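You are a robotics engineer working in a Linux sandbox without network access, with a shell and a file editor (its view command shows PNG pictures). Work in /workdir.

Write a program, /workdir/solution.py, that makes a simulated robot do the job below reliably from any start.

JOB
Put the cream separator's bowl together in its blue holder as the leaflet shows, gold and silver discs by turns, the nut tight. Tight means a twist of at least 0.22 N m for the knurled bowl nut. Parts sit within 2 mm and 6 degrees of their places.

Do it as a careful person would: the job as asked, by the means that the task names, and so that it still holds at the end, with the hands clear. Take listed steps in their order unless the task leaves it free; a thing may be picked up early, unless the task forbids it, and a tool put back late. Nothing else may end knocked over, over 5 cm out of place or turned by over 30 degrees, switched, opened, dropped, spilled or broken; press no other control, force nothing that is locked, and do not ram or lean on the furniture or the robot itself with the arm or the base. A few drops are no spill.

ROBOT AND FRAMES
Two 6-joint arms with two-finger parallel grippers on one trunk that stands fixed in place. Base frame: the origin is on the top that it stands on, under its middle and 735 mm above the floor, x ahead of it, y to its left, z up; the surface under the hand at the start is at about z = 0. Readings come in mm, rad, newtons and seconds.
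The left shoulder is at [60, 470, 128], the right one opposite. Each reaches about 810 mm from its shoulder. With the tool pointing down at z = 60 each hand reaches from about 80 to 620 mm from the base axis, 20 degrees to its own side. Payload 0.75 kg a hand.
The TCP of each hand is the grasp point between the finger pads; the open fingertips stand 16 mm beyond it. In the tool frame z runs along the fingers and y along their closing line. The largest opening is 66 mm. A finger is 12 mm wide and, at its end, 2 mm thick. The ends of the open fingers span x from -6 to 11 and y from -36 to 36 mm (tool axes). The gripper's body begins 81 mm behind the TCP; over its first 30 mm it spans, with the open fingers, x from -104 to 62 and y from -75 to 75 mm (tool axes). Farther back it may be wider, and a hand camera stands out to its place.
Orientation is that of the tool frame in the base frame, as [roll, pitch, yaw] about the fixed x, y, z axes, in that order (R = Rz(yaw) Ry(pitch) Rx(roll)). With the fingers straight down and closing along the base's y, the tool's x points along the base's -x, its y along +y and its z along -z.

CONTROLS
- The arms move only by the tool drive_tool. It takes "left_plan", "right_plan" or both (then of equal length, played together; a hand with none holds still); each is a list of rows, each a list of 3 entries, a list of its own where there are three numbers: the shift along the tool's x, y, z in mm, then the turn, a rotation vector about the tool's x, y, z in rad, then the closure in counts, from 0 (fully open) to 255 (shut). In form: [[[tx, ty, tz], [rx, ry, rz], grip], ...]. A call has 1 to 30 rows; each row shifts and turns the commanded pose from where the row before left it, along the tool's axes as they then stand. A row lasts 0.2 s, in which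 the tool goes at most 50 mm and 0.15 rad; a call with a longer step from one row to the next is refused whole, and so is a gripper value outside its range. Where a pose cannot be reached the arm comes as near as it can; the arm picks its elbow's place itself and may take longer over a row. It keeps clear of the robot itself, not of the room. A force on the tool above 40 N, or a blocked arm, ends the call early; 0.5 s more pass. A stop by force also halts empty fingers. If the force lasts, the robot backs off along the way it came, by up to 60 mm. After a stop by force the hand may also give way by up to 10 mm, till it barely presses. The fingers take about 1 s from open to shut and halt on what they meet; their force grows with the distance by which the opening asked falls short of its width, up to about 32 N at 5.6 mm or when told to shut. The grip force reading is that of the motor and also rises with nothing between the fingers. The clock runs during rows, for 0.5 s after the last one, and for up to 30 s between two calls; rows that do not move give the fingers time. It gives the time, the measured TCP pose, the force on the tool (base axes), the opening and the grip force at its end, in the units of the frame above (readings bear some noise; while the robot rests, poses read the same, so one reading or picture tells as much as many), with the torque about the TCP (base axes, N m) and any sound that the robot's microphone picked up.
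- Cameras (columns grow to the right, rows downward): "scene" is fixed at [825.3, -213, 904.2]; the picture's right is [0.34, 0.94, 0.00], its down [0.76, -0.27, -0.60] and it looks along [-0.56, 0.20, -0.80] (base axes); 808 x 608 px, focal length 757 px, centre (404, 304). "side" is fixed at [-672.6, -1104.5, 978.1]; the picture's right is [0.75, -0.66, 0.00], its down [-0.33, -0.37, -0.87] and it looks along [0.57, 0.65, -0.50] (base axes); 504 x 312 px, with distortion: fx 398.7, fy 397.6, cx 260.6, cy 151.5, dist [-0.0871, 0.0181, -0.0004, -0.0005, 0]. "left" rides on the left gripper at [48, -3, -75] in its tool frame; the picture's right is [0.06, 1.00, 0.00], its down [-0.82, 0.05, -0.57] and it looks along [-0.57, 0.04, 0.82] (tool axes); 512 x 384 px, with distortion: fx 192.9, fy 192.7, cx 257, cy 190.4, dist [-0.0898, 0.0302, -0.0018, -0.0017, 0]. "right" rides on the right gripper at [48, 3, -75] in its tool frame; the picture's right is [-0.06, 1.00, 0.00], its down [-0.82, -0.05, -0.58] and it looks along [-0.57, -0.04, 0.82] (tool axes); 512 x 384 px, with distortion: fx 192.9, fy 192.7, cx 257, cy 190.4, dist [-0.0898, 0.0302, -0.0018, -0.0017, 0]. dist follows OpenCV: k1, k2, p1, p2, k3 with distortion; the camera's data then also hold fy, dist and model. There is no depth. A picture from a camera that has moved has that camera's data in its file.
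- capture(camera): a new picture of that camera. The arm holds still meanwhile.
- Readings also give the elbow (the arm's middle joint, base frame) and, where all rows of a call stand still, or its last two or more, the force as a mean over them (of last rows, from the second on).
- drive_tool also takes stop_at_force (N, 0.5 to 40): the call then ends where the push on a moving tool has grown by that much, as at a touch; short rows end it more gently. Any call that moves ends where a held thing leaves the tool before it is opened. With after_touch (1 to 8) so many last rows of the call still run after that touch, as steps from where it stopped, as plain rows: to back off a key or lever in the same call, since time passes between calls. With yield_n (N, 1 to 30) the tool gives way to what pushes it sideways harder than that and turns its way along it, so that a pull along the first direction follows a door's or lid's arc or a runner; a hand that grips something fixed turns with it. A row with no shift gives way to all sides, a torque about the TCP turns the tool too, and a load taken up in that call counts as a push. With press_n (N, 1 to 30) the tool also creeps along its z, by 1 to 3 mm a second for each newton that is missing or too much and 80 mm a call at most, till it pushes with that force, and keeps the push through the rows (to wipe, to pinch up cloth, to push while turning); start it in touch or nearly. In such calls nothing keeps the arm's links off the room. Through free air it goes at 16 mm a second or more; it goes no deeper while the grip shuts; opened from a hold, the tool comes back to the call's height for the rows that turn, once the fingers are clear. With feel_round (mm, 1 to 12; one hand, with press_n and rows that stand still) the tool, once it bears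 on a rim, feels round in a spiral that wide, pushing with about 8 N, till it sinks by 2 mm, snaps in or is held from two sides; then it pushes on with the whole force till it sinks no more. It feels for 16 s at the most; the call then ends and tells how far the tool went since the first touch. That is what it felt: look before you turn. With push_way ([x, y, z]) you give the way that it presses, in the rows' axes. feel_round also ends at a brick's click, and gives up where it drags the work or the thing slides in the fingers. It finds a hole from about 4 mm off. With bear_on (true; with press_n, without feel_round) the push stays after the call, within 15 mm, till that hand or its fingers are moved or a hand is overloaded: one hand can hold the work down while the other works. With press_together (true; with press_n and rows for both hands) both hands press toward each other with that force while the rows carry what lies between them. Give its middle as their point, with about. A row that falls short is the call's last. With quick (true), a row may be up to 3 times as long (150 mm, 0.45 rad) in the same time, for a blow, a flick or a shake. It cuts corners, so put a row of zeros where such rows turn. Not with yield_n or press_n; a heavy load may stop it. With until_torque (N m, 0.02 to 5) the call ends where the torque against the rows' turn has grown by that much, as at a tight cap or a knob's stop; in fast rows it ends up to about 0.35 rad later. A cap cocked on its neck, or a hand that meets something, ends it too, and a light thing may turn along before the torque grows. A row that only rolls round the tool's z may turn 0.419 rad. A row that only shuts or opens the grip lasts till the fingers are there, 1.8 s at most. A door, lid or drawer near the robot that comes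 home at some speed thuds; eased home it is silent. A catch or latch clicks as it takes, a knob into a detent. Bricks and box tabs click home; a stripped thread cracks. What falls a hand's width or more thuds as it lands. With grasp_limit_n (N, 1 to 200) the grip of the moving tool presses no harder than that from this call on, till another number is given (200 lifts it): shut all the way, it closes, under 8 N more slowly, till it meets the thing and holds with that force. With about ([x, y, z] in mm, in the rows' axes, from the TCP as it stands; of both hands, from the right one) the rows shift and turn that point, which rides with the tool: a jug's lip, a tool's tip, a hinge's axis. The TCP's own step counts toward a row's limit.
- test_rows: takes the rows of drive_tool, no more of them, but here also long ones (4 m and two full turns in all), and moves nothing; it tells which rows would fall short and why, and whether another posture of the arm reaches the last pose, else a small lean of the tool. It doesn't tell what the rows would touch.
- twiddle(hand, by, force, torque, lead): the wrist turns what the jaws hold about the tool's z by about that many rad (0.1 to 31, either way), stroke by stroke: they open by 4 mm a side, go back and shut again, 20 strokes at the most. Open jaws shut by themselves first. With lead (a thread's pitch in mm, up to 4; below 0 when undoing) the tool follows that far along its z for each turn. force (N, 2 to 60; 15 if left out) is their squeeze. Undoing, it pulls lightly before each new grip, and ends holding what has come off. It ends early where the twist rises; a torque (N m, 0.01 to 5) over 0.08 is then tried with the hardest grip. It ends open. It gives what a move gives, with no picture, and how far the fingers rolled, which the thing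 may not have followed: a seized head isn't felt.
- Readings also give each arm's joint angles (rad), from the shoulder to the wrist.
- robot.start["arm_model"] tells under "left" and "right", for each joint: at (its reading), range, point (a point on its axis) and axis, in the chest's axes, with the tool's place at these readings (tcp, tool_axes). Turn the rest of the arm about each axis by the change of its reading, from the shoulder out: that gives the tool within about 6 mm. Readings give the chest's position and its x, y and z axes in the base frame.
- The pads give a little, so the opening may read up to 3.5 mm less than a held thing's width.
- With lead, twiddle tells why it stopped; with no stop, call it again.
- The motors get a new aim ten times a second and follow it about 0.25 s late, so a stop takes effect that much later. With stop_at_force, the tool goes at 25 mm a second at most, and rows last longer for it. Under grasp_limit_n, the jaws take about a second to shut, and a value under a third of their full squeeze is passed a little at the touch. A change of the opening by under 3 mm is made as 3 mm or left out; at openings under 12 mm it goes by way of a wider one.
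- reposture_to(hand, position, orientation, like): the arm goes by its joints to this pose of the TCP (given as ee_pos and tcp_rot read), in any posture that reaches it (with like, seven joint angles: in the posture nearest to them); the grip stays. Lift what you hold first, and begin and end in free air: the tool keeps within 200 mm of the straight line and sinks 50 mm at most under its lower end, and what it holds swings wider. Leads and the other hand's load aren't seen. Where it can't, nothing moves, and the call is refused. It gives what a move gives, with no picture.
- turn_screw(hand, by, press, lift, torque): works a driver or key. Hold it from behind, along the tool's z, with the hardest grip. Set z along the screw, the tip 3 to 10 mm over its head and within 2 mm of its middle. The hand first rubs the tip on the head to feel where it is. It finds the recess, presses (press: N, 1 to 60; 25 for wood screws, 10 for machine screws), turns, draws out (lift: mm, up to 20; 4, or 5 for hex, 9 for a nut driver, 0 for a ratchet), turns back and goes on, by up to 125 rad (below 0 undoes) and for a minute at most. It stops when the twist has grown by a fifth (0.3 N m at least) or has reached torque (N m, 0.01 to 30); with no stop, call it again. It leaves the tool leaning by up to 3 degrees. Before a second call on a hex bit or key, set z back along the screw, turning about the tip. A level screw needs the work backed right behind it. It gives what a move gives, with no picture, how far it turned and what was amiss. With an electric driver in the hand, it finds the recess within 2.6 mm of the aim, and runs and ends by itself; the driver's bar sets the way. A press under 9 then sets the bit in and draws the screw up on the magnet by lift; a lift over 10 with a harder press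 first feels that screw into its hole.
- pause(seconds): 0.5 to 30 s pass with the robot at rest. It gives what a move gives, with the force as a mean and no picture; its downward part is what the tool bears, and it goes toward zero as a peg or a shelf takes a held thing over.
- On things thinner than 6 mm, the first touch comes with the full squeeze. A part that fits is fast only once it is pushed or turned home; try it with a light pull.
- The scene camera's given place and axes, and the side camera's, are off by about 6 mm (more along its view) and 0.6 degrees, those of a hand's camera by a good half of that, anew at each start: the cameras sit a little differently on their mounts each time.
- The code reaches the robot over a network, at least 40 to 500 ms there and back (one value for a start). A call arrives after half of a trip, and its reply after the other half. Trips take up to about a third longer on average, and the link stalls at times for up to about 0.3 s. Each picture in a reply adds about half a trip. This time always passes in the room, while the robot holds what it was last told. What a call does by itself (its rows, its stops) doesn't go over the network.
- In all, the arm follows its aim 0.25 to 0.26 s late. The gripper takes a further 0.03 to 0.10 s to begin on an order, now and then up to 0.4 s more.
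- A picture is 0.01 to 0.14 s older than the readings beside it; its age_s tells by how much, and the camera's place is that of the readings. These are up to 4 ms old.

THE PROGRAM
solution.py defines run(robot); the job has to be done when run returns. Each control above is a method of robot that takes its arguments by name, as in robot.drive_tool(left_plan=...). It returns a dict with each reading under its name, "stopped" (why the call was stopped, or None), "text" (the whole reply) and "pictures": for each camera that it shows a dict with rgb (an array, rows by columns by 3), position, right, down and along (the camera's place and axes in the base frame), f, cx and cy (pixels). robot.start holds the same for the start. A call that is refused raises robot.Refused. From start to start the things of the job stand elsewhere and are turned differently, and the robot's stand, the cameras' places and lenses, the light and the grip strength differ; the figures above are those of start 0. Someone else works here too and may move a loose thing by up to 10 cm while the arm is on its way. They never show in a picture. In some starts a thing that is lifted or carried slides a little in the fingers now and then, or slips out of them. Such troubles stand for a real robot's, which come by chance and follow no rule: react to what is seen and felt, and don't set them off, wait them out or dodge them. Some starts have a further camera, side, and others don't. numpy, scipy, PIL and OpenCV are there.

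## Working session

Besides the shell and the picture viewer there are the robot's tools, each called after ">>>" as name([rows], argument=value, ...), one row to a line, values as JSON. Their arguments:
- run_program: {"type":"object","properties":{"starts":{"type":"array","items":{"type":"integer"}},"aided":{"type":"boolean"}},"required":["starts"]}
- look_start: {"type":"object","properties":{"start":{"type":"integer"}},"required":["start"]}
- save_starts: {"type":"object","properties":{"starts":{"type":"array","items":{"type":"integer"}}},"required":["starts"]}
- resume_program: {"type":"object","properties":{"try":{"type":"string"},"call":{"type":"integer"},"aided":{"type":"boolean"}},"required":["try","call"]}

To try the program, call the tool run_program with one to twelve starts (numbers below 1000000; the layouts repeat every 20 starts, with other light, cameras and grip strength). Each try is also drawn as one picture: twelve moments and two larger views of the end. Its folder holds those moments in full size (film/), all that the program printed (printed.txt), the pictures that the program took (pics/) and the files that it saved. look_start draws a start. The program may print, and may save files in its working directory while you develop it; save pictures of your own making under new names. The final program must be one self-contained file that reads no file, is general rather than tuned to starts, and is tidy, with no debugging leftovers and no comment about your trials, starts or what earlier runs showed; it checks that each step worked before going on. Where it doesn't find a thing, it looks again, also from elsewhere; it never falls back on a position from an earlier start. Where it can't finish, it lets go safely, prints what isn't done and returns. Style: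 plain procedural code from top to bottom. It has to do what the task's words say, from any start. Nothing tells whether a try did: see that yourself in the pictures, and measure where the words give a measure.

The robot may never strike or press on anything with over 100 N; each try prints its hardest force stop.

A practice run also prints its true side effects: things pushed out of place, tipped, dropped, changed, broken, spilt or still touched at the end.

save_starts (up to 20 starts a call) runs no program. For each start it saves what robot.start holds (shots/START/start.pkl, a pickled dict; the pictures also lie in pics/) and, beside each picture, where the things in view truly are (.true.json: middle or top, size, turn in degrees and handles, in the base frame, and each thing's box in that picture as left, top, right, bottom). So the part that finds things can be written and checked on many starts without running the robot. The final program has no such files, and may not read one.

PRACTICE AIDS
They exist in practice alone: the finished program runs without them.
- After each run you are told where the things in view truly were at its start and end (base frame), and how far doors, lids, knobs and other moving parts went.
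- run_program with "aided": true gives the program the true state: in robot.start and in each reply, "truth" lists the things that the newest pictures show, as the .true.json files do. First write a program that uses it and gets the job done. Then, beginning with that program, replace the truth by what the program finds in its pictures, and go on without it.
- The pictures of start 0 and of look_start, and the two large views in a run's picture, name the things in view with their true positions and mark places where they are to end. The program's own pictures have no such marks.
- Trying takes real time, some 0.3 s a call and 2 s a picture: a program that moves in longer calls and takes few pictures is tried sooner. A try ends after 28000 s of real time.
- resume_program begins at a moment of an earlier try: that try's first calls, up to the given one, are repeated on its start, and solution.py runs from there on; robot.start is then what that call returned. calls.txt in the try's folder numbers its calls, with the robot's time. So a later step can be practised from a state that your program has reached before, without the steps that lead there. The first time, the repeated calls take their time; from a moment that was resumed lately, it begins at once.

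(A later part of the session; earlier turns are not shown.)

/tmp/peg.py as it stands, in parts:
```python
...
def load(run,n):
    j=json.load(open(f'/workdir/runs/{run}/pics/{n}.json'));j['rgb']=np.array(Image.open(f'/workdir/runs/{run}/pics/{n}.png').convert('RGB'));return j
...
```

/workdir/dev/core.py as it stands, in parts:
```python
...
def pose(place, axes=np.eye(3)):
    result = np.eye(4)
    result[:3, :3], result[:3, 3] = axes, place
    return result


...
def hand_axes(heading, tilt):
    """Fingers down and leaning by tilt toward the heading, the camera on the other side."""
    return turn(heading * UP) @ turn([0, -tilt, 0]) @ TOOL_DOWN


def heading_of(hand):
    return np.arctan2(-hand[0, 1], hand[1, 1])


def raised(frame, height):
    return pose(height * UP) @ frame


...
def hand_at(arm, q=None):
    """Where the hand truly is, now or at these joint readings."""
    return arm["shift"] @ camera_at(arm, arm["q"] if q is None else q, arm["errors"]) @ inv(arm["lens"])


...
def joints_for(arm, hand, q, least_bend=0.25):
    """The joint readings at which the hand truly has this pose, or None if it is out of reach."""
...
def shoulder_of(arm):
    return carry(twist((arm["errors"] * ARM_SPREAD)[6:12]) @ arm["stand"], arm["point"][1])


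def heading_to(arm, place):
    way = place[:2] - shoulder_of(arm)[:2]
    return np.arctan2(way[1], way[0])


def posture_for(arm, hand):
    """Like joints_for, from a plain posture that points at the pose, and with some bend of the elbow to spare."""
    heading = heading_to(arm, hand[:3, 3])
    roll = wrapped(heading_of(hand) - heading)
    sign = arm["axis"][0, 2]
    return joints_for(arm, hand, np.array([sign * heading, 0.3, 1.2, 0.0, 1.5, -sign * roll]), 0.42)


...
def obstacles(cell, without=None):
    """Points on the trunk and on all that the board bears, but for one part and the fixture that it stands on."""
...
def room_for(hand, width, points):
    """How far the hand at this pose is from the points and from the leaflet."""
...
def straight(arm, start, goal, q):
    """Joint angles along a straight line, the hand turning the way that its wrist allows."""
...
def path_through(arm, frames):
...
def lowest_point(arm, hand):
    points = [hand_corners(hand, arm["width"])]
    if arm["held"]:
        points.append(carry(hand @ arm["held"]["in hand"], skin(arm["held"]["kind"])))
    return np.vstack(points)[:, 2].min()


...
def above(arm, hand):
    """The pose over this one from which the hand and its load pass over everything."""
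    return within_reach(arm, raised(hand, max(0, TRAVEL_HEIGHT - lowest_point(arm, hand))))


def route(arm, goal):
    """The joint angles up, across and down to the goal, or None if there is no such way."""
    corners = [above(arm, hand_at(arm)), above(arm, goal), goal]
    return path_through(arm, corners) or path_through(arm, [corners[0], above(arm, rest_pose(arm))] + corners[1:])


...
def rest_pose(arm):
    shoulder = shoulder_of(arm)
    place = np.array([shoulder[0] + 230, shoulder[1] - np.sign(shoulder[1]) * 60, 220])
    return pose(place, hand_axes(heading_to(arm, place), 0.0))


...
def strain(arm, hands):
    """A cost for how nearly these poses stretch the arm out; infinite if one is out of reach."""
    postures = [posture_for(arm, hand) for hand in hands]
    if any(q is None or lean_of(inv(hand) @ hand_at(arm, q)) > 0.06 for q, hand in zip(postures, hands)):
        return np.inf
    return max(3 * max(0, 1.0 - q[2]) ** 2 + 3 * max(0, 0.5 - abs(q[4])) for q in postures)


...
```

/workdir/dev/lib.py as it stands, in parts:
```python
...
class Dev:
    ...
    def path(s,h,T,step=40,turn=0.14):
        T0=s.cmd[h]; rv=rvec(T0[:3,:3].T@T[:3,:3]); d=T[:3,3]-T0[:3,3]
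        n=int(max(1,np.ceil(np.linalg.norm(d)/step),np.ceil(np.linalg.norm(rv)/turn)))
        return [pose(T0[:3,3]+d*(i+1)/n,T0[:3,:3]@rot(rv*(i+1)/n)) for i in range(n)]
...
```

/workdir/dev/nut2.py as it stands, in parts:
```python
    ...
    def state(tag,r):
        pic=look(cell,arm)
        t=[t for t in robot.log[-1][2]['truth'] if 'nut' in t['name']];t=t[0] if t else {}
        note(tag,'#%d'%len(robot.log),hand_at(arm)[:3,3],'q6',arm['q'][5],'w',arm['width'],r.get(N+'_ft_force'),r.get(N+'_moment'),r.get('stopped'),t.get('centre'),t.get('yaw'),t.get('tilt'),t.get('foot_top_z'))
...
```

```bash
cd /workdir && cat dev/parts/f_grip.py
```

```text
# ---------------------------------------------------------------- keeping track of parts

def other_arm(cell, arm):
    return next(other for other in cell["arms"] if other is not arm)


def loose_parts(cell, name):
    return [part for part in cell["parts"] if part["name"] == name and not part["seated"]]


def forget(cell, part, why):
    """Notes that a part has gone from where it was, and gives the trouble to be raised."""
    cell["parts"] = [other for other in cell["parts"] if other is not part]
    cell["lost"].append(part)
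    return Trouble(f"the {part['name']} {why}")


def look_round(cell, place):
    """Pictures of the surroundings of a place, from several sides."""
    arm = min(cell["arms"], key=lambda arm: norm(shoulder_of(arm)[:2] - place[:2]))
    rest(cell, other_arm(cell, arm))
    pics = []
    for roll, back in [(0.0, 90), (0.8, 30), (0.0, -30), (-0.8, 30)]:
        heading = (heading_to(arm, place) if place[0] > -180 else np.pi) + roll
        x, y, _ = place - turn(heading * UP) @ [back, 0, 0]
        travel(cell, arm, within_reach(arm, pose([np.clip(x, -150, 130), y, 200], hand_axes(heading, 0.0))))
        pics.append(look(cell, arm))
    return pics


def search(cell, pics, kind, near, distance):
    """Adds the strayed parts that the pictures show. A doubtful one is first looked at from close by."""
    for part in strayed_parts(pics, kind, things_in(cell), near, distance)[:3]:
        middle, views = middle_of(kind, part["frame"]), pics
        if part["name"] not in missing_names(cell, kind):
            continue
        if part["support"] < CLEAR_FIT:
            if any(norm(middle - place) < 12 for place in cell["looked at"]):
                continue
            cell["looked at"].append(middle)
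            views = look_round(cell, middle)
            note("doubt", part["name"], middle, part["support"])
            part = next(iter(strayed_parts(views, kind, things_in(cell), middle, 0.0)), None)
        if part and part["name"] in missing_names(cell, kind):
            note("found", part["name"], middle_of(kind, part["frame"]), lean_of(part["frame"]), part["support"])
            measure(cell, part, best_views(views, middle_of(kind, part["frame"])) or views, 1.5)
            cell["parts"].append(part)


def seek(cell, name):
    """The handiest loose part of this name. Looks for parts that have gone, and farther afield if need be."""
    cell["looked at"] = []
    while cell["lost"]:
        part = cell["lost"].pop()
        place = middle_of(part["kind"], part["frame"])
        search(cell, look_round(cell, place), part["kind"], place, 200.0)
    for places in SURVEYS + SURVEYS[:1]:
        for arm in cell["arms"]:
            if not loose_parts(cell, name):
                rest(cell, other_arm(cell, arm))
                place = np.array([0, 280 * np.sign(shoulder_of(arm)[1])])
                search(cell, survey(cell, arm, places), KINDS[name], place, 330.0)
    if not loose_parts(cell, name):
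        raise Failure(f"no {name} was found")
    return min(loose_parts(cell, name), key=lambda part: norm(part["frame"][:2, 3]) * (1 + lean_of(part["frame"])))


# ---------------------------------------------------------------- choosing a grip

def grip_of(kind, frame):
    return UPSIDE_DOWN_GRIPS.get(kind, GRIPS[kind]) if lean_of(frame) > UPSIDE_DOWN else GRIPS[kind]


def grip_pose(grip, frame, heading, tilt):
    """The hand's pose for a grip of a part at this frame; heading and tilt are reckoned in the part's axes."""
    height, _, pad_x, pad_z, _ = grip
    if frame[2, 3] < BOARD_TOP + 5 and lean_of(frame) < TOPPLED:
        height = max(height, (FINGERTIP - pad_z) * np.cos(tilt) + 5 * abs(np.sin(tilt)) - 1)
    axes = frame[:3, :3] @ hand_axes(heading, tilt)
    return pose(carry(frame, height * UP) - axes @ [pad_x, 0, pad_z], axes)


def way_out(frame):
    """The direction in which a part is lifted."""
    return frame[:3, 2] if lean_of(frame) < TOPPLED else UP


def hover_height(kind):
    return max(45.0, height_of(kind) - GRIPS[kind][0] + 30)


def strain(arm, hands):
    """A cost for how nearly these poses stretch the arm out; infinite if one is out of reach."""
    postures = [posture_for(arm, hand) for hand in hands]
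    if any(q is None or lean_of(inv(hand) @ hand_at(arm, q)) > 0.06 for q, hand in zip(postures, hands)):
        return np.inf
    return max(3 * max(0, 1.0 - q[2]) ** 2 + 3 * max(0, 0.5 - abs(q[4])) for q in postures)


def seat_strain(arm, kind, tilt):
    top = pose((SOCKET_TOP - FOOT_HEIGHT + ENTRIES[kind][0] + (15 if kind == "nut" else 40)) * UP)
    rolls = (-0.8, 0.8) if kind == "spindle" else (0.0,)
    return strain(arm, [grip_pose(GRIPS[kind], top, heading_to(arm, np.zeros(3)) + roll, tilt) for roll in rolls])


def upright_arm(cell):
    """The arm that best reaches the bowl with its fingers straight down."""
    return min(cell["arms"], key=lambda arm: seat_strain(arm, "nut", 0.0))


def ways_to_grip(part, frame, choices):
    """From choices of (cost, arm, tilt), the (cost, arm, heading, tilt) that suit the way a part lies."""
    on_rails = part["kind"] == "ring" and is_over(RAILS, frame[:3, 3])
    for cost, arm, tilt in choices:
        ahead = heading_to(arm, frame[:3, 3])
        for heading in np.arange(-16, 16) * np.pi / 16:
            axes = frame[:3, :3] @ hand_axes(heading, tilt)
            slant = abs(axes[2, 1]) if lean_of(frame) > TOPPLED else 0.0
            along_rails = abs(wrapped(heading_of(axes) - np.pi / 2, np.pi)) < 0.1
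            if cost < np.inf and slant < 0.3 and axes[2, 2] < -0.5 and (along_rails or not on_rails):
                yield cost + slant + 0.1 * abs(wrapped(heading_of(axes) - ahead)), arm, heading, tilt


def is_covered(cell, part, frame):
    """Whether lifting a part from this frame would upset a loose one whose rim overhangs it."""
    middle = middle_of(part["kind"], frame)
    for other in cell["parts"]:
        way = middle_of(other["kind"], other["frame"]) - middle
        overhangs = way[2] > 8 and norm(way[:2]) < radius_of(other["kind"]) + radius_of(part["kind"]) - 1
        if overhangs and "disc" in other["kind"] and other is not part and not other["seated"]:
            return True
    return False


def doubt_about(cell, part, frame, arm, hands):
    """A cost for how much of a part is hidden on the way to a grip, and for how often that grip has failed."""
    hidden = 0.0
    for hand in hands[1:]:
        eye = carry(hand, arm["lens"][:3, 3])
        edges = part_edges(part["kind"], frame, eye)
        hidden = max(hidden, 1 - len(unhidden(edges, frame, eye, things_in(cell, part))) / len(edges))
    failures = sum(norm(twist_of(inv(hands[0]) @ other) * [1, 1, 1, 30, 30, 30]) < 12 for other in cell["failed grips"])
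    return 3 * max(0, hidden - 0.15) + 0.5 * failures if hidden < 0.35 and failures < 2 else np.inf


def best_grip(cell, part, frame, choices):
    """The best way to take a part at this frame, from choices of (cost, arm, tilt): arm, heading and tilt."""
    if is_covered(cell, part, frame):
        return None
    kind, points, toppled = part["kind"], obstacles(cell, part), lean_of(frame) > TOPPLED
    least, best = np.inf, None
    for cost, arm, heading, tilt in sorted(ways_to_grip(part, frame, choices), key=lambda way: way[0]):
        hand = grip_pose(grip_of(kind, frame), frame, heading, tilt)
        hands = [pose(share * hover_height(kind) * way_out(frame)) @ hand for share in (0, 0.5, 1)]
        if cost >= least or toppled and floor_gap(hand_corners(hand, FULL_OPENING)) < 1.5:
            continue
        room = min(room_for(one, FULL_OPENING, points) for one in hands)
        cost += 0.1 * max(0, 12 - room) + strain(arm, hands[::2]) if room > 3.5 else np.inf
        cost += doubt_about(cell, part, frame, arm, hands) if cost < least else 0.0
        if cost < least and (not toppled or route(arm, hands[-1])):
            least, best = cost, (arm, heading, tilt)
    return best


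def plan_grip(cell, part, frame):
    """A grip with which the same arm can also set the part on."""
    tilts = np.arange(0, MOST_TILTS.get(part["kind"], 0.65), 0.08)
    return best_grip(cell, part, frame, [(tilt + seat_strain(arm, part["kind"], tilt), arm, tilt)
                                         for arm in cell["arms"] for tilt in tilts])


def any_grip(cell, part):
    """A grip with which the part can be put elsewhere, as nearly upright as may be."""
    tilts = span(np.pi, 0.08) if lean_of(part["frame"]) > TOPPLED else np.arange(0, 0.65, 0.08)
    choices = [(2 * abs(tilt) + 0.3 * (tilt < 0), arm, tilt) for arm in cell["arms"] for tilt in tilts]
    return best_grip(cell, part, part["frame"], choices)


def turning_grip(cell, part, frame):
    """A grip from the side, with which a part that is upside down can be turned over."""
    return best_grip(cell, part, frame, [(0.0, arm, sign * tilt) for arm in cell["arms"] for tilt in TURNING_TILTS
                                         for sign in (-1, 1)])


def part_in_the_way(cell, part):
    """A loose neighbour that keeps the hands from a part, or None."""
    others = sorted((other for other in cell["parts"] if other is not part),
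                    key=lambda other: np.inf if other["seated"] else norm((other["frame"] - part["frame"])[:2, 3]))
    for count, other in enumerate(others[:4], 1):
        if not other["seated"] and any_grip(dict(cell, parts=others[count:]), part):
            return other
    return None


# ---------------------------------------------------------------- taking parts

def fit_in_hand(pic, hand, part, width, things):
    """Fits the held part, which may have slid or swung between the pads. The ring is squashed by them."""
    kind = part["kind"]
    squash = np.diag([1, (width + PAD_GIVE) / (2 * radius_of(kind)) if kind == "ring" else 1, 1, 1])
    guess = hand @ part["in hand"] @ squash
    fits = [fit_part([pic], kind, guess, things, 0.4, 0.008, (3, 2, 1.5, 1.5)),
            fit_part([pic], kind, guess, things, 3.0, 0.1, (8, 6, 4, 3, 2, 1.5, 1.5))]
    if plainest(fits)[1] < 0.7:
        pads = hand @ pose([part["grip"][2], 0, part["grip"][3]])
        for swing in span(0.2 if kind == "ring" else 1.2, 0.2):
            swung = pads @ pose(np.zeros(3), turn([0, swing, 0])) @ inv(pads) @ guess
            frames = shifted(swung, grid(span(10, 1.5), [0.0], span(18, 1.5)) @ hand[:3, :3].T)
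            totals, _ = scan(pic, part_edges(kind, swung, pic["pose"][:3, 3]), frames, 1.5)
            frame, support = fit_part([pic], kind, frames[totals.argmax()], things, 2.0, 0.1)
            fits.append((frame, support - 0.08 - 0.1 * abs(swing)))
    frame, support = plainest(fits)
    return frame @ inv(squash), support


def check_hold(cell, arm):
    """Looks, and measures how the held part sits in the hand."""
    part, pic = arm["held"], look(cell, arm)
    hand = pic["pose"] @ inv(arm["lens"])
    frame, support = fit_in_hand(pic, hand, part, arm["width"], things_in(cell, part))
    change = twist_of(inv(hand) @ frame @ inv(part["in hand"]))
    if support < 0.75 or norm(change[:3]) > 1: note("hold", part["name"], support, change, arm["width"])
    if support > 0.5:
        part["frame"], part["in hand"] = frame, inv(hand) @ frame


def pick_up(cell, part, arm, heading, tilt):
    kind, up = part["kind"], way_out(part["frame"])
    height, width, _, _, squeeze = part["grip"] = grip_of(kind, part["frame"])

    def over(distance):
        return pose(distance * up) @ grip_pose(part["grip"], part["frame"], heading, tilt)

    def way(aside=np.zeros(3)):
        return carry(over(0), aside) - hand_at(arm)[:3, 3]

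    cell["failed grips"].append(over(0))
    rest(cell, other_arm(cell, arm))
    travel(cell, arm, over(hover_height(kind)))
    pics, aim_off = [look(cell, arm)], np.zeros(3)
    if not measure(cell, part, pics, 5.0):
        raise forget(cell, part, "is not where it was")
    for attempt in range(4):
        move(cell, arm, over(hover_height(kind) - (10 if attempt else 22)), 8.0)
        pics.append(look(cell, arm))
        if not measure(cell, part, [pics[0], pics[-1]], 1.5):
            raise forget(cell, part, "is not where it was")
        note("pick", part["name"], arm["name"], heading, tilt, part["frame"][:3, 3], lean_of(part["frame"]))
        if lean_of(inv(over(0)) @ hand_at(arm)) > 0.07:
            move(cell, arm, over(hover_height(kind) - 10), 8.0)
        sink(cell, arm, lambda: way(aim_off), up, 4.0, give=17.0)
        if norm(way(aim_off)) > 5:
            raise forget(cell, part, "could not be reached")
        if kind not in FINE_AIMS or attempt == 3:
            break
        # The fingers shake the hand aside as they close, so the aim is checked with them near the part.
        open_to(cell, arm, width + 8)
        note("  near", way() @ hand_at(arm)[:3, :3])
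        miss = way() @ hand_at(arm)[:3, :3] * FINE_AIMS[kind]
        if norm(miss) < 1.6 and norm(way()) < 3.6:
            break
        aim_off = np.clip(aim_off + 0.6 * miss, -2.5, 2.5)
        open_to(cell, arm, FULL_OPENING)
        move(cell, arm, over(hover_height(kind)), 8.0)
        move(cell, arm, within_reach(arm, over(hover_height(kind) + 40)), 12.0)
    note("  at", way())
    open_to(cell, arm, 0.0, grasp_limit_n=squeeze)
    in_hand = inv(hand_at(arm)) @ part["frame"] @ pose(np.zeros(3), turn(heading * UP))
    part["in hand"] = pose([0, -carry(in_hand, height * UP)[1], 0]) @ in_hand
    arm["held"] = part
    move(cell, arm, pose(25 * up) @ hand_at(arm), 5.0)
    check_hold(cell, arm)
    cell["failed grips"].pop()


def hand_for(part, frame, heading, pitch=1e-6):
    """The hand's pose that holds the part at this frame, turned about its axis by steps of pitch to the heading."""
    swing = wrapped(heading - heading_of(frame @ inv(part["in hand"])))
    return frame @ pose(np.zeros(3), turn((swing - wrapped(swing, pitch)) * UP)) @ inv(part["in hand"])


def way_to(arm, frame):
    """How far the mouth of the held part's bore is from where this frame has it."""
    mouth = MOUTHS.get(arm["held"]["kind"], 0.0) * UP
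    return carry(frame, mouth) - carry(hand_at(arm) @ arm["held"]["in hand"], mouth)


def stand_back(cell, arm):
    open_to(cell, arm, FULL_OPENING)
    move(cell, arm, within_reach(arm, raised(hand_at(arm), 25)), 6.0)


def let_go(cell, arm):
    part = arm["held"]
    part["frame"] = hand_at(arm) @ part["in hand"]
    arm["held"] = None
    stand_back(cell, arm)


def free_spots(cell, part, points):
    """The spots on the board where a part has room, first those between the arms."""
    middle = np.array([-115, np.mean([shoulder_of(arm)[1] for arm in cell["arms"]]), BOARD_TOP])
    radius = radius_of(part["kind"])
    for spot in sorted(middle + grid(np.arange(0, 230, 15.0), span(360, 20), [0.0]), key=lambda s: norm(s - middle)):
        on_board = np.all(np.abs(spot[:2] - BOARD_MIDDLE) < BOARD_HALF - radius - 5)
        beside_holder = np.any(np.abs(spot[:2]) > HOLDER_BLOCKS[0][:2])
        if on_board and beside_holder and norm(points[:, :2] - spot[:2], axis=1).min() > radius + 18:
            yield spot


def grounded(part, hand):
    """The pose to which the hand can be lowered with its part, and how far the part falls from there."""
    gap = floor_gap(carry(hand @ part["in hand"], skin(part["kind"])))
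    descent = min(gap, floor_gap(hand_corners(hand, FULL_OPENING)) - 2)
    return raised(hand, -descent), gap - descent


def leaning_over(part, spot, heading, lean):
    """A pose of the hand that has the part over a spot, and leaning by so much to spare the hand a tilt."""
    hand = hand_for(part, pose(spot), heading)
    hand = hand @ pose(np.zeros(3), turn([0, -np.sign(part["in hand"][0, 2]) * lean, 0]))
    return pose(spot - middle_of(part["kind"], hand @ part["in hand"])) @ hand


def plan_release(cell, arm):
    """The hand's pose for putting the held part down where it can be taken up again to be set on.

    A part that cannot be held upright there is let go so near upright that it tips that way by itself.
    Failing that it is put down upside down, where there is room for a better grip.
    """
    part = arm["held"]
    points = obstacles(cell, part)
    for lean in RELEASE_LEANS + (np.pi,):
        for spot in free_spots(cell, part, points):
            ways = []
            for roll in (0, 0.5, -0.5, 1, -1, 1.5, -1.5):
                hand, fall = grounded(part, leaning_over(part, spot, heading_to(arm, spot) + roll, lean))
                hands = [raised(hand, height) for height in (0, 30, 60)]
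                if fall < 28 and hand[2, 2] < -0.2 and min(room_for(one, FULL_OPENING, points) for one in hands) > 8:
                    ways.append((strain(arm, hands) + 0.1 * abs(roll), hand))
            cost, hand = min(ways, key=lambda way: way[0], default=(np.inf, None))
            if cost < np.inf and route(arm, raised(hand, 30)):
                sunk = raised(hand, -0.5) @ part["in hand"]
                if turning_grip(cell, part, sunk) if lean == np.pi else plan_grip(cell, part, pose(spot)):
                    return hand
    raise Trouble(f"there is no room to put the {part['name']} down")


def put_down(cell, arm):
    """Puts the held part on a free spot of the board, planning anew if it swings in the fingers on the way."""
    part = arm["held"]
    for _ in range(3):
        hand = plan_release(cell, arm)
        axis = (hand @ part["in hand"])[:3, 2]
        note("put", hand[:3, 3], heading_of(hand), np.arccos(-hand[2, 2]), lean_of(hand @ part["in hand"]))
        travel(cell, arm, raised(hand, 30))
        check_hold(cell, arm)
        if part["frame"][:3, 2] @ axis > np.cos(0.12):
            break
    goal = grounded(part, pose(hand[:3, 3], hand_at(arm)[:3, :3]))[0]
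    sink(cell, arm, lambda: goal[:3, 3] - hand_at(arm)[:3, 3], UP, 4.0, 2.0)
    let_go(cell, arm)
    if lean_of(part["frame"]) > 0.15:
        forget(cell, part, "has tipped")
    part["frame"] = levelled(pose([0, 0, BOARD_TOP - part["frame"][2, 3]]) @ part["frame"])


def fetch(cell, name):
    """Takes a part up, and gives the arm that holds it.

    If no arm can both take it and set it on, it is first put elsewhere, or a part that stands in the way is.
    """
    for arm in cell["arms"]:
        if arm["held"]:
            put_down(cell, arm)
    for _ in range(6):
        part = seek(cell, name)
        grip = plan_grip(cell, part, part["frame"])
        if grip:
            pick_up(cell, part, *grip)
            return grip[0]
        other = part if any_grip(cell, part) else part_in_the_way(cell, part)
        grip = other and any_grip(cell, other)
        if not grip:
            break
        pick_up(cell, other, *grip)
        put_down(cell, grip[0])
    raise forget(cell, part, "is out of reach")
```

```bash
cd /workdir && sh dev/build.sh; cat dev/build.sh; ls runs/051_start189 | head -30; cat dev/parts/g_fit.py
```

```text
cat /workdir/dev/parts/[a-z]_*.py > /workdir/dev/core.py
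calls.txt
cell0.pkl
cell1.pkl
cell10.pkl
cell11.pkl
cell12.pkl
cell13.pkl
cell14.pkl
cell2.pkl
cell3.pkl
cell4.pkl
cell5.pkl
cell6.pkl
cell7.pkl
cell8.pkl
cell9.pkl
film
film.png
log.pkl
out.txt
pics
printed.txt
solution.py


# ---------------------------------------------------------------- the spindle's square foot

def foot_edges(frame, eye):
    corners = FOOT_HALF * np.array([[1, 1, 0], [-1, 1, 0], [-1, -1, 0], [1, -1, 0]])
    outlines = [(FOOT_HALF - FOOT_CHAMFER, 0.0), (FOOT_HALF, FOOT_CHAMFER), (FOOT_HALF, FOOT_HEIGHT)]
    edges = np.vstack([line(corner + FOOT_CHAMFER * UP, corner + FOOT_HEIGHT * UP, 1.0) for corner in corners]
                      + [rectangle(half, half, height, 1.5) for half, height in outlines])
    points, eye = edges[:, :3] - (FOOT_CHAMFER + 0.05) * UP, carry(inv(frame), eye) - FOOT_CHAMFER * UP
    return edges[~block_hides((FOOT_HALF, FOOT_HALF, FOOT_HEIGHT), points, eye)]


def show_part(cell, arm, roll):
    """Holds the part up, its underside leaning toward the other hand, and gives that hand's picture of it."""
    part, other = arm["held"], other_arm(cell, arm)
    place = np.array([-70, (shoulder_of(arm)[1] + shoulder_of(other)[1]) / 2, 205])
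    heading = heading_to(other, place)
    frame = pose(place, turn(turn(heading * UP) @ [0, 0.55, 0]))
    travel(cell, arm, within_reach(arm, hand_for(part, frame, heading_to(arm, place) + roll)))
    check_hold(cell, arm)
    axes = hand_axes(heading, 0.68)
    eye = part["frame"][:3, 3] - turn(heading * UP) @ [145, 0, 25]
    travel(cell, other, pose(eye - axes @ other["lens"][:3, 3], axes))
    pic = look(cell, other)
    move(cell, other, pose(turn(heading * UP) @ [-70, 0, 0]) @ hand_at(other))
    return pic


def foot_turn(pic, guess):
    """How the spindle's foot is turned in this picture, and how well the picture bears that out."""
    frame, _ = fit_part([pic], "spindle", guess, [], 3.0, 0.01, (8, 6, 4, 3, 2, 1.5, 1.5))
    turns, spread = span(np.pi / 4, 0.02), np.array([0.8, 0.8, 0.8, 0.005, 0.005, 0.1])
    frames = [frame @ pose(np.zeros(3), turn(angle * UP)) for angle in turns]
    best = np.argmax([scan(pic, foot_edges(one, pic["pose"][:3, 3]), one[None], 0.5)[0][0] for one in frames])
    u, _, support, _ = fit([pic], foot_edges, lambda v: frames[best] @ twist(v * spread), np.zeros(6), (3, 2, 1.5, 1))
    return turns[best] + u[5] * spread[5], support


def find_foot(cell, arm):
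    """Finds how the held spindle's square foot is turned, from two views that agree."""
    part, found = arm["held"], []
    for roll in (-0.3, 0.3, 0.0, 0.6, -0.6):
        angle, support = foot_turn(show_part(cell, arm, roll), part["frame"])
        note("foot", angle, support)
        if support > 0.4:
            miss = min([wrapped(other - angle, np.pi / 2) for other in found], key=abs, default=np.inf)
            if abs(miss) < 0.06:
                part["in hand"] = part["in hand"] @ pose(np.zeros(3), turn((angle + miss / 2) * UP))
                return
            found.append(angle)
    raise Trouble("the spindle's foot could not be made out")


# ---------------------------------------------------------------- setting parts on

def lower(cell, arm, height, stride, slack):
    """Lowers the held part along the bowl's axis, and gives the height that it has come to."""
    goal = raised(cell["axis"], height)
    sink(cell, arm, lambda: way_to(arm, goal), UP, stride, slack)
    note("  down", height, way_to(arm, goal), lean_of(hand_at(arm) @ arm["held"]["in hand"]))
    return height - way_to(arm, goal)[2]


def line_up(cell, arm, roll, pitch=1e-6):
    """Brings the held part upright onto the bowl's axis, to just over the place where it meets its fit."""
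    part, axis = arm["held"], cell["axis"]
    near, entry = ENTRIES[part["kind"]]
    heading = heading_to(arm, axis[:3, 3]) + roll
    rest(cell, other_arm(cell, arm))
    travel(cell, arm, within_reach(arm, hand_for(part, raised(axis, near + 40), heading, pitch)))
    check_hold(cell, arm)
    move(cell, arm, hand_for(part, raised(axis, near + 20), heading, pitch), 6.0)
    check_hold(cell, arm)
    lower(cell, arm, entry + 9, 6.0, 0.3)
    check_hold(cell, arm)
    if lean_of(part["frame"]) > (0.12 if part["kind"] == "ring" else 0.05):
        raise Trouble(f"the {part['name']} has slid in the fingers")
    lower(cell, arm, entry + 1, 2.0, 0.2)


def set_on(cell, arm, seat):
    """Lowers the held part to its seat. The ring is let go where the fingertips come near the flange."""
    part = arm["held"]
    kind, entry = part["kind"], ENTRIES[part["kind"]][1]
    if kind == "spindle":
        find_foot(cell, arm)
    if hand_corners(hand_for(part, raised(cell["axis"], seat), 0.0), FULL_OPENING)[:, 2].min() < SOCKET_TOP - 4:
        raise Trouble(f"the {part['name']} has swung too far in the fingers")
    line_up(cell, arm, 0.0, np.pi / 2 if kind == "spindle" else 1e-6)
    lowest = seat + (3.5 if kind == "ring" else 0.5)
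    if lower(cell, arm, max(lowest, entry - 8), 3.0, 0.5) > entry - 3:
        raise Trouble(f"the {part['name']} did not go on")
    lower(cell, arm, lowest, 5.0, 0.8)


def spread_ring(cell, arm):
    """Pushes a ring that has caught on the spindle's step off it, by opening the fingers inside it, crosswise."""
    rest(cell, other_arm(cell, arm))
    for roll in (-np.pi / 4, np.pi / 4):
        axes = hand_axes(heading_to(arm, np.zeros(3)) + roll, 0.0)
        goal = pose(carry(cell["axis"], SPINDLE_STEP * UP) - axes @ [2.5, 0, FINGERTIP], axes)
        if arm["width"] > 50:
            travel(cell, arm, raised(goal, 95))
        open_to(cell, arm, 28.0)
        for height in (50, 18):
            move(cell, arm, raised(goal, height), 8.0)
            look(cell, arm)
        sink(cell, arm, lambda: (raised(goal, -1.5) - hand_at(arm))[:3, 3], UP, 2.5)
        note("spread", (goal - hand_at(arm))[:3, 3])
        open_to(cell, arm, 47.0)
        move(cell, arm, raised(hand_at(arm), 30), 6.0)
    open_to(cell, arm, FULL_OPENING)


def sits_at(cell, part, pics, height):
    """Whether the pictures show this part, by shape and colour, upright on the axis at this height."""
    kind, place = part["kind"], raised(cell["axis"], height)
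    part["frame"] = place
    found = measure(cell, part, [red_only(pic) for pic in pics] if kind == "ring" else pics, 3.0)
    miss = carry(part["frame"], GRIPS[kind][0] * UP) - carry(place, GRIPS[kind][0] * UP)
    name = name_of(pics, kind, part["frame"], things_in(cell, part))
    note("sits", found, name, miss, lean_of(part["frame"]), part.get("support"))
    in_place = norm(miss[:2]) < 3 and -3 < miss[2] < 2 and lean_of(part["frame"]) < (0.08 if kind == "nut" else 0.05)
    return found and part["support"] > 0.6 and name == part["name"] and in_place


def find_on_axis(cell, part, pics, lowest):
    """Looks for a part that has stuck on its way down."""
    kind, pivot = part["kind"], pose(MOUTHS.get(part["kind"], 0.0) * UP)
    leans = [pivot @ pose(np.zeros(3), turn(lean)) @ inv(pivot) for lean in grid(span(0.4, 0.08), span(0.4, 0.08), [0])]
    tries = []
    for height in np.arange(lowest, ENTRIES[kind][0] + 12, 2.5):
        place = raised(cell["axis"], height)
        scans = [scan(pic, part_edges(kind, place, pic["pose"][:3, 3]), place @ leans, 1.5) for pic in pics]
        totals, counts = np.sum(scans, axis=0)
        scores = totals / (counts + 20)
        tries.append((scores.max(), place @ leans[scores.argmax()]))
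    for _, frame in sorted(tries, key=lambda one: -one[0])[:4]:
        part["frame"] = frame
        if measure(cell, part, pics, 3.0) and name_of(pics, kind, part["frame"], things_in(cell, part)) == part["name"]:
            return True
    return False


def check_seat(cell, arm, part, height):
    """Sees that a part sits where it belongs, from more sides if the first picture leaves a doubt."""
    if not sits_at(cell, part, [look(cell, arm)], height):
        if part["kind"] == "ring" and part["support"] > 0.6:
            raise Trouble("the ring is not on its seat")
        pics = study_holder(cell, arm, max(0, height + height_of(part["kind"]) - 70))
        if not sits_at(cell, part, pics, height):
            if find_on_axis(cell, part, pics, height):
                raise Trouble(f"the {part['name']} is not on its seat")
            raise forget(cell, part, "is not on the bowl")
    if part["kind"] == "spindle":
        cell["axis"] = pose(np.r_[part["frame"][:2, 3] / 2, cell["axis"][2, 3]])
    part["frame"], part["seated"] = raised(cell["axis"], height), True
    truth(cell)


# ---------------------------------------------------------------- the nut

def roll_hand(cell, arm, angle, step, **options):
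    """Turns the hand about its fingers, clockwise from above. Gives the last reply."""
    count = 1 + int(abs(angle) / step)
    return play(cell, arm, [[[0, 0, 0], [0, 0, angle / count], arm["grip"]]] * count, **options)


def start_nut(cell, arm):
    """Sets the held nut on the spindle's tip and turns it onto the thread."""
    if abs(arm["held"]["in hand"][2, 2]) < np.cos(0.07) or norm(carry(arm["held"]["in hand"], 11 * UP)[:2]) > 3.5:
        put_down(cell, arm)
        raise Trouble("the nut sat askew in the fingers")
    line_up(cell, arm, STROKE / 2)
    if lower(cell, arm, THREAD_START - 5, 2.0, 0.5) > THREAD_START + 3:
        raise Trouble("the nut did not go on")
    roll_hand(cell, arm, STROKE, 0.18, until_torque=SNUG_TWIST)


def reach_for_nut(cell, arm, nut, seat):
    """Winds the wrist back and brings the open fingers round the nut on its thread."""
    place = raised(cell["axis"], seat)
    goal = grip_pose(GRIPS["nut"], raised(place, NUT_RISE), heading_to(arm, place[:3, 3]) + STROKE / 2, 0.0)
    goal[:2, 3] += NUT_OFFSET * turn(heading_of(goal) * UP)[:2, 0]
    if norm(goal[:3, 3] - hand_at(arm)[:3, 3]) < 14:
        roll_hand(cell, arm, wrapped(heading_of(hand_at(arm)) - heading_to(arm, place[:3, 3])) - STROKE / 2, 0.4)
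    else:
        move(cell, arm, raised(goal, 18), 8.0)
    for _ in range(4):
        if not measure(cell, nut, [look(cell, arm)], 3.0) or norm(nut["frame"][:2, 3] - place[:2, 3]) > 4:
            raise Trouble("the nut was not seen on its thread")
        aim = (goal + (nut["frame"] - place) / 2)[:3, 3]
        leeway = 3.5 + max(0, aim[2] - goal[2, 3])
        if hand_at(arm)[2, 3] > aim[2] + leeway:
            sink(cell, arm, lambda: aim - hand_at(arm)[:3, 3], UP, 3.0)
        way = aim - hand_at(arm)[:3, 3]
        note("nut", nut["frame"][:3, 3] - place[:3, 3], way, np.arccos(-hand_at(arm)[2, 2]))
        if norm(way[:2]) < 2.2 and abs(way[2]) < leeway:
            return
        move(cell, arm, raised(goal, 18), 8.0)
    raise Trouble("the fingers did not come round the nut")


def grip_nut(cell, arm):
    open_to(cell, arm, 0.0, grasp_limit_n=200)
    if abs(arm["width"] - GRIPS["nut"][1]) > 3:
        raise Trouble("the fingers missed the nut")


def twist_after_step(cell, arm):
    return roll_hand(cell, arm, 0.059, 0.03)[arm["name"] + "_moment"][2]


def pull_tight(cell, arm):
    """Turns the snug nut on in small steps, and gives the twist that it has taken beyond the wrist's friction."""
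    friction = np.mean([twist_after_step(cell, arm) for _ in range(3)][1:])
    grip_nut(cell, arm)
    twists, width = [0.0], arm["width"]
    while len(twists) < 16:
        twists.append(twist_after_step(cell, arm) - friction)
        slipping = twists[-1] < max(twists) - 0.15 or abs(arm["width"] - width) > 1
        if slipping or np.mean(twists[-2:]) > AIMED_TWIST:
            break
    note("twists", friction, np.array(twists), cell["robot"].log[-1][2][arm["name"] + "_finger_force"])
    return np.convolve(twists, [0.5, 0.5]).max()


def tighten(cell, nut, seat):
    """Runs the nut down stroke by stroke and pulls it tight."""
    arm, snug = upright_arm(cell), False
    for _ in range(24):
        twist_taken = 0.0
        try:
            reach_for_nut(cell, arm, nut, seat)
            if snug and abs(nut["frame"][2, 3] - cell["axis"][2, 3] - seat) < 2:
                twist_taken, snug = pull_tight(cell, arm), False
            else:
                grip_nut(cell, arm)
                snug = bool(roll_hand(cell, arm, STROKE, 0.18, until_torque=SNUG_TWIST)["stopped"])
            open_to(cell, arm, NUT_CLEARANCE)
        except Trouble as trouble:
            print(f"Trying again: {trouble}.")
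            stand_back(cell, arm)
        if twist_taken > TIGHT_TWIST + 0.05:
            stand_back(cell, arm)
            check_seat(cell, arm, nut, seat)
            return twist_taken
    raise Trouble("the nut did not come tight")


# ---------------------------------------------------------------- the job

def start_afresh(cell, arm):
    """Puts down what the hand holds, so that it can be gripped anew; else opens the empty hand."""
    try:
        if arm["held"]:
            put_down(cell, arm)
    except Trouble as trouble:
        print(f"Trying again: {trouble}.")
    if arm["grip"] and not arm["held"]:
        open_to(cell, arm, FULL_OPENING)


def nearest_arms(cell):
    return sorted(cell["arms"], key=lambda arm: norm(hand_at(arm)[:2, 3]))


def deliver(cell, carrier, name, seat):
    """Fetches a part, sets it on and lets go. Gives the arm and the part.

    One that goes missing over the bowl may have fallen into its place, so it is given as if it had been set on.
    """
    try:
        arm = carrier or fetch(cell, name)
        part = arm["held"]
        if name == "nut":
            start_nut(cell, arm)
        else:
            set_on(cell, arm, seat)
        let_go(cell, arm)
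    except Trouble:
        if not cell["lost"] or cell["lost"][-1]["name"] != name or norm(cell["lost"][-1]["frame"][:2, 3]) > 25:
            raise
        arm, part = nearest_arms(cell)[0], cell["lost"].pop()
        cell["parts"].append(part)
        stand_back(cell, arm)
    return arm, part


def add_part(cell, name, seat):
    """One step of the leaflet, tried again where something goes amiss. Gives the part."""
    for _ in range(7):
        carrier = next((arm for arm in cell["arms"] if arm["held"] and arm["held"]["name"] == name), None)
        try:
            part = carrier["held"] if carrier else seek(cell, name)
            if name == "ring" and not carrier and norm(part["frame"][:2, 3]) < 11:
                arm = upright_arm(cell)
                spread_ring(cell, arm)
            else:
                arm, part = deliver(cell, carrier, name, seat)
            check_seat(cell, arm, part, THREAD_START - 1.5 if name == "nut" else seat)
            return part
        except Trouble as trouble:
            print(f"Trying again: {trouble}.")
        for arm in cell["arms"]:
            if carrier or not arm["held"]:
                start_afresh(cell, arm)
    raise Trouble(f"the {name} could not be set on")


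def get_ready(cell):
    """Calibrates both arms and finds the parts."""
    for arm in cell["arms"]:
        get_bearings(cell, arm)
    sides = []
    for arm in cell["arms"]:
        rest(cell, other_arm(cell, arm))
        pics = study_holder(cell, arm, 0.0) + survey(cell, arm, SURVEYS[0])
        sides.append([dict(pic, pose=camera_at(arm, pic["q"], arm["errors"])) for pic in pics])
    for kind in MARKS:
        for pics in sides if "disc" in kind else sides[::-1]:
            take_stock(cell, pics, kind)
    note([(p['name'],p['frame'][:3,3].round().tolist(),round(float(p['support']),2)) for p in cell['parts'] if p['support']<.8], len(cell["parts"]))


def stand_clear(cell):
    """Puts down whatever a hand still holds, and takes both hands away."""
    for arm in nearest_arms(cell):
        try:
            if arm["held"]:
                put_down(cell, arm)
            if arm["grip"]:
                open_to(cell, arm, FULL_OPENING)
            if arm["sights"]:
                rest(cell, arm)
        except (Trouble, cell["robot"].Refused) as trouble:
            print(f"The {arm['name']} hand is not clear: {trouble}.")


def run(robot):
    cell = {"robot": robot, "arms": [make_arm(robot.start, name) for name in ("left", "right")],
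            "axis": pose((SOCKET_TOP - FOOT_HEIGHT) * UP),
            "parts": [], "lost": [], "looked at": [], "failed grips": []}
    to_do = [f"set the {name} on" for name, _ in STEPS] + ["tighten the nut"]
    try:
        get_ready(cell)
        for name, seat in STEPS:
            checkpoint(cell, name)
            part = add_part(cell, name, seat)
            to_do.pop(0)
        checkpoint(cell, "tighten")
        print(f"The bowl is together, and its nut has taken {tighten(cell, part, seat):.2f} N m.")
    except (Failure, robot.Refused) as trouble:
        print(f"Stopped: {trouble}. Not done: {', '.join(to_do)}.")
    stand_clear(cell)
```

```bash
cd /workdir && cat dev/full.py | tail -70; cat dev/res.py; cat dev/parts/z_dev.py; cat dev/final.py; tail -30 runs/055_start205/printed.txt; tail -12 runs/055_start205/calls.txt
```

```text
import sys; sys.path.insert(0,'/workdir/dev')
import wrap,core
def run(robot): wrap.main(robot,core.run)
"""python3 dev/res.py RUN K : writes solution.py that resumes RUN before step K; prints the call number"""
import sys,pickle
run,k=sys.argv[1],int(sys.argv[2])
sys.path.insert(0,'/workdir/dev')
cell,n=pickle.load(open(f'/workdir/runs/{run}/cell{k}.pkl','rb'))
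n+=cell.get('n0',0)
open('/workdir/solution.py','w').write(f'''import sys; sys.path.insert(0,'/workdir/dev')
import wrap,pickle
from core import *
def body(robot):
    cell,n=pickle.load(open('/workdir/runs/{run}/cell{k}.pkl','rb'));cell['robot']=robot;cell['k']={k}-1;cell['n0']={n}
    for j,p in enumerate([p for p in cell['parts'] if p['seated']]):
        if p['kind']!='nut': p['frame']=raised(cell['axis'],min([s for m,s in STEPS if m==p['name']],key=lambda s:abs(s+28-p['frame'][2,3])))
    part=[p for p in cell['parts'] if p['name']=='nut'];part=part and part[0];seat=STEPS[-1][1]
    try:
        for name,seat in STEPS[{k}:{sys.argv[3] if len(sys.argv)>3 else 99}]:
            checkpoint(cell,name);part=add_part(cell,name,seat)
        if {len(sys.argv)<=3}: checkpoint(cell,'tighten');print('TIGHT',tighten(cell,part,seat))
    except Trouble as t: print('Stopped',t)
    stand_clear(cell)
def run(robot): wrap.main(robot,body)
''')
print(run,n)


def note(*a):
    print(*[np.round(x, 3) if isinstance(x, (float, np.ndarray)) else x for x in a])


def keep(name, what):
    import pickle
    pickle.dump(what, open(name + ".pkl", "wb"))


def truth(cell):
    robot=cell['robot']
    if not robot.log[0][2].get('truth'): return
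    H=cell.setdefault('H',np.array(([t['centre'] for t in robot.log[0][2]['truth'] if 'holder' in t['name']] or [[0,0,0]])[0])*[1,1,0])
    T=[l[2]['truth'] for l in robot.log if l[2].get('truth')][-1]
    T=sorted([t for t in T if 'separ' not in t['name'] and norm((np.array(t['centre'])-H)[:2])<60],key=lambda t:t['foot_top_z'][0])
    print('   TRUE #%d'%(len(robot.log)-1),' '.join('%s(%d,%d) %d-%d t%d'%(t['name'].split()[-2][:3]+t['name'].split()[-1][:3],*(np.array(t['centre'])-H)[:2],*t['foot_top_z'],t['tilt']) for t in T))


def checkpoint(cell, name):
    n=len(cell['robot'].log)-1;k=cell['k']=cell.get('k',-1)+1
    keep('cell%d'%k,({a:b for a,b in cell.items() if a!='robot'},n));print('=====',k,name,'#',n)
"""Writes the standalone solution.py from the parts, without the development lines, and checks it."""
import glob,re,ast,builtins
text=''.join(open(f).read() for f in sorted(glob.glob('/workdir/dev/parts/[a-y]_*.py')))
drop=re.compile(r'^\s*(note\(|truth\(cell\)|checkpoint\(|change = twist_of\(inv\(hand\)|if support < 0\.75 .*note\()')
lines=[l for l in text.split('\n') if not drop.match(l)]
text='\n'.join(lines).rstrip()+'\n';open('/workdir/solution.py','w').write(text)
tree=ast.parse(text)
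loads={n.id for n in ast.walk(tree) if isinstance(n,ast.Name) and isinstance(n.ctx,ast.Load)}
top=[n.name for n in tree.body if isinstance(n,(ast.FunctionDef,ast.ClassDef))]+[m.id for n in tree.body if isinstance(n,ast.Assign) for t in n.targets for m in ast.walk(t) if isinstance(m,ast.Name)]
print('unused',[n for n in top if n not in loads],'twice',{n for n in top if top.count(n)>1})
for f in tree.body:
    if isinstance(f,ast.FunctionDef):
        names=[n for n in ast.walk(f) if isinstance(n,ast.Name)]
        stored={n.id for n in names if isinstance(n.ctx,ast.Store)}|{a.arg for a in ast.walk(f) if isinstance(a,ast.arg)}|{g.name for g in ast.walk(f) if isinstance(g,(ast.FunctionDef,ast.ExceptHandler)) and g is not f}
        used={n.id for n in names if isinstance(n.ctx,ast.Load)}
        bad=used-stored-set(top)-set(dir(builtins))-{'cv2','np','Rotation'};idle=stored-used-{'_',None};shadow=stored&set(top)
        if bad or idle or shadow: print(f.name,'undefined',bad,'idle',idle,'shadows',shadow)
print(len(lines),'lines; long:',[i+1 for i,l in enumerate(lines) if len(l)>120])
Trying again: the spindle has slid in the fingers.
Trying again: the gold disc is not in the hand.
Trying again: the left hand has no way to its goal.
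Trying again: the left hand has no way to its goal.
Trying again: the left hand has no way to its goal.
Trying again: the left hand has no way to its goal.
Trying again: the left hand has no way to its goal.
Trying again: the left hand has no way to its goal.
Stopped: the gold disc could not be set on. Not done: set the gold disc on, set the silver disc on, set the top disc on, set the hood on, set the nut on, tighten the nut.
The left hand is not clear: the left hand has no way to its goal.
591 1105.6 s drive_tool
592 1108.2 s drive_tool
593 1108.6 s capture
594 1118.2 s drive_tool
595 1118.5 s capture
596 1120.6 s drive_tool
597 1122.3 s drive_tool
598 1123.9 s drive_tool
599 1125.6 s drive_tool
600 1127.0 s drive_tool
601 1129.3 s drive_tool
602 1131.8 s drive_tool
```

```bash
cd /workdir && cat > dev/t_stuck.py <<'E'
import sys,pickle; sys.path.insert(0,'/workdir/dev')
from core import *
np.set_printoptions(precision=3,suppress=True,linewidth=150)
cell,n=pickle.load(open('runs/051_start189/cell10.pkl','rb'))
st=pickle.load(open('runs/056_start205/state.pkl','rb'))
arm=cell['arms'][0]
print(arm['range'].T)
arm['held']=None
arm['q']=np.array([1.585,1.107,0.646,-1.023,1.838,-1.229]);arm['width']=65.8
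h=hand_at(arm);print(h, heading_of(h), heading_to(arm,h[:3,3]), lowest_point(arm,h), shoulder_of(arm))
print('same pose',joints_for(arm,h,arm['q']),posture_for(arm,h))
for z in range(0,140,10):
    g=raised(h,z);print(z,joints_for(arm,g,arm['q']),posture_for(arm,g))
a=above(arm,h);print(a[:3,3]);print(path_through(arm,[a]) is not None)
r=rest_pose(arm)
print(straight(arm,a,above(arm,r),path_through(arm,[a])[-1]) is not None)
E
python3 dev/t_stuck.py
```

```text
[[-3.054 -1.815  0.035 -3.054 -1.833 -3.054]
 [ 3.054  1.222  3.107  3.054  2.199  3.054]]
[[   0.454    0.409    0.792 -114.282]
 [   0.201   -0.913    0.356   37.704]
 [   0.868   -0.002   -0.497   60.119]
 [   0.       0.       0.       1.   ]] -2.7202684898988885 -1.2671342799555654 9.891137997732677 [-276.889  556.63   130.555]
same pose [ 1.585  1.107  0.646 -1.023  1.838 -1.229] [ 1.585  1.107  0.646 -1.023  1.838 -1.229]
0 [ 1.585  1.107  0.646 -1.023  1.838 -1.229] [ 1.585  1.107  0.646 -1.023  1.838 -1.229]
10 [ 1.585  1.094  0.638 -1.028  1.85  -1.247] [ 1.585  1.094  0.638 -1.028  1.85  -1.247]
20 [ 1.585  1.083  0.627 -1.033  1.862 -1.266] [ 1.585  1.083  0.627 -1.033  1.862 -1.266]
30 [ 1.585  1.073  0.613 -1.039  1.876 -1.287] [ 1.585  1.073  0.613 -1.039  1.876 -1.287]
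40 [ 1.585  1.065  0.595 -1.046  1.89  -1.309] [ 1.585  1.065  0.595 -1.046  1.89  -1.309]
50 [ 1.585  1.058  0.574 -1.053  1.905 -1.334] [ 1.585  1.058  0.574 -1.053  1.905 -1.334]
60 [ 1.585  1.054  0.549 -1.062  1.92  -1.36 ] [ 1.585  1.054  0.549 -1.062  1.92  -1.36 ]
70 [ 1.585  1.053  0.518 -1.072  1.937 -1.389] [ 1.585  1.053  0.518 -1.072  1.937 -1.389]
80 [ 1.585  1.056  0.48  -1.084  1.956 -1.422] [ 1.585  1.056  0.48  -1.084  1.956 -1.422]
90 [ 1.585  1.063  0.431 -1.099  1.977 -1.46 ] [ 1.585  1.063  0.431 -1.099  1.977 -1.46 ]
100 [ 1.585  1.081  0.362 -1.118  2.002 -1.508] None
110 None None
120 None None
130 None None
[-120.262   56.789  200.228]
True
False
```

```bash
cd /workdir && cat >> dev/t_stuck.py <<'E'
import core
orig=core.joints_for
def spy(arm,hand,q,least_bend=0.25):
    r=orig(arm,hand,q,least_bend)
    print('   ',hand[:3,3],r, '' if r is not None else orig(dict(arm,range=arm['range']*3),hand,q,-9))
    return r
q=path_through(arm,[a])[-1];ar=above(arm,r)
core.joints_for=spy
straight(arm,a,ar,q)
E
python3 dev/t_stuck.py | tail -12
```

```text
True
False
    [-118.952   64.643  200.581] [ 1.585  0.89   0.588 -1.078  2.02  -1.443] 
    [-117.642   72.497  200.934] [ 1.573  0.876  0.602 -1.052  2.044 -1.414] 
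    [-116.331   80.352  201.287] [ 1.561  0.861  0.62  -1.025  2.065 -1.383] 
    [-115.021   88.206  201.64 ] [ 1.549  0.844  0.64  -0.995  2.084 -1.349] 
    [-113.711   96.06   201.993] [ 1.536  0.825  0.663 -0.965  2.101 -1.313] 
    [-112.401  103.915  202.346] [ 1.522  0.806  0.688 -0.933  2.116 -1.276] 
    [-111.09   111.769  202.699] [ 1.508  0.785  0.715 -0.9    2.128 -1.237] 
    [-109.78   119.623  203.052] [ 1.493  0.764  0.743 -0.866  2.138 -1.196] 
    [-108.47   127.478  203.405] [ 1.478  0.741  0.773 -0.831  2.145 -1.155] 
    [-107.16   135.332  203.758] None [ 1.462  0.718  0.804 -0.796  2.151 -1.113]
```

```bash
cd /workdir && cat > dev/t_route.py <<'E'
import sys,pickle,collections; sys.path.insert(0,'/workdir/dev')
from core import *
np.set_printoptions(precision=2,suppress=True,linewidth=170)
rng=np.random.default_rng(int(sys.argv[1]))
cells=[pickle.load(open(f'runs/{r}/cell10.pkl','rb'))[0] for r in ('051_start189','051_start182')]
tally=collections.Counter();bad=[]
while tally['n']<int(sys.argv[2]):
    cell=cells[rng.integers(2)];arm=dict(cell['arms'][rng.integers(2)],held=None,width=66.)
    spot=np.array([rng.uniform(-200,130),rng.uniform(-420,420),60.])
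    tilt=rng.uniform(-1.36,1.36);roll=rng.uniform(-np.pi,np.pi)
    hand=pose(spot,hand_axes(heading_to(arm,spot)+roll,tilt))
    hand=raised(hand,12-lowest_point(arm,hand))
    if strain(arm,[raised(hand,z) for z in (0,30,60)])==np.inf: continue
    if room_for(hand,66.,obstacles(dict(cell,parts=[])))<4: continue
    arm['q']=posture_for(arm,raised(hand,25))
    if arm['q'] is None: continue
    tally['n']+=1
    up=path_through(arm,[above(arm,hand_at(arm))])
    path=route(arm,rest_pose(arm))
    key='ok' if path else 'across' if up else 'up'
    tally[key]+=1
    if not path: bad.append(arm);print(key,arm['name'],spot,round(tilt,2),round(roll,2),arm['q'])
print(tally);pickle.dump(bad,open(f'dev/bad_{sys.argv[1]}.pkl','wb'))
E
nproc; for s in 1 2 3 4; do (OMP_NUM_THREADS=1 timeout 500 python3 dev/t_route.py $s 150 > dev/t_route_$s.txt 2>&1 &) ; done; sleep 100; tail -n 20 dev/t_route_?.txt
```

```text
2
==> dev/t_route_1.txt <==
up right [-115.75 -230.43   60.  ] -1.09 -0.35 [0.61 0.39 1.91 0.2  1.92 0.19]
Counter({'n': 150, 'ok': 149, 'up': 1})

==> dev/t_route_2.txt <==
up right [-182.7 -328.6   60. ] -1.19 1.27 [ 1.28  0.04  2.5  -0.37  1.77 -0.27]
Counter({'n': 150, 'ok': 149, 'up': 1})

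==> dev/t_route_3.txt <==
up left [-12.01 324.86  60.  ] -1.31 2.72 [ 0.31 -0.04  2.69 -1.08 -1.02 -2.74]
up right [ -95.76 -408.94   60.  ] -1.35 -1.43 [-0.9   0.18  2.34  0.78  1.86  0.39]
up right [-119.33 -389.23   60.  ] -1.21 0.45 [ 0.17  0.28  2.14 -0.14  1.95 -0.16]
up left [ -9.66 398.52  60.  ] -1.27 1.04 [0.15 0.53 1.71 0.68 2.01 0.5 ]
up right [   7.38 -413.37   60.  ] -1.04 -0.13 [-0.16  0.55  1.62  0.1   2.02  0.11]
Counter({'n': 150, 'ok': 145, 'up': 5})

==> dev/t_route_4.txt <==
up left [ 56.63 359.71  60.  ] -1.35 1.21 [0.15 0.68 1.44 0.93 2.05 0.72]
up right [-146.64 -171.56   60.  ] 1.33 -2.37 [ 1.31  0.56  1.85 -0.41  2.02  2.81]
up right [ -12.4 -382.8   60. ] 1.24 2.51 [-0.28  0.59  1.73  0.45  2.03 -2.86]
up right [-123.06 -341.86   60.  ] -1.31 1.12 [ 0.84  0.2   2.29 -0.45  1.91 -0.33]
up right [-197.86 -282.01   60.  ] -1.27 -2.61 [-1.03 -0.35  2.96  0.66  1.71  0.36]
up right [-110.89 -408.67   60.  ] -1.21 -0.51 [-0.43  0.29  2.12  0.26  1.93  0.2 ]
Counter({'n': 150, 'ok': 144, 'up': 6})
```

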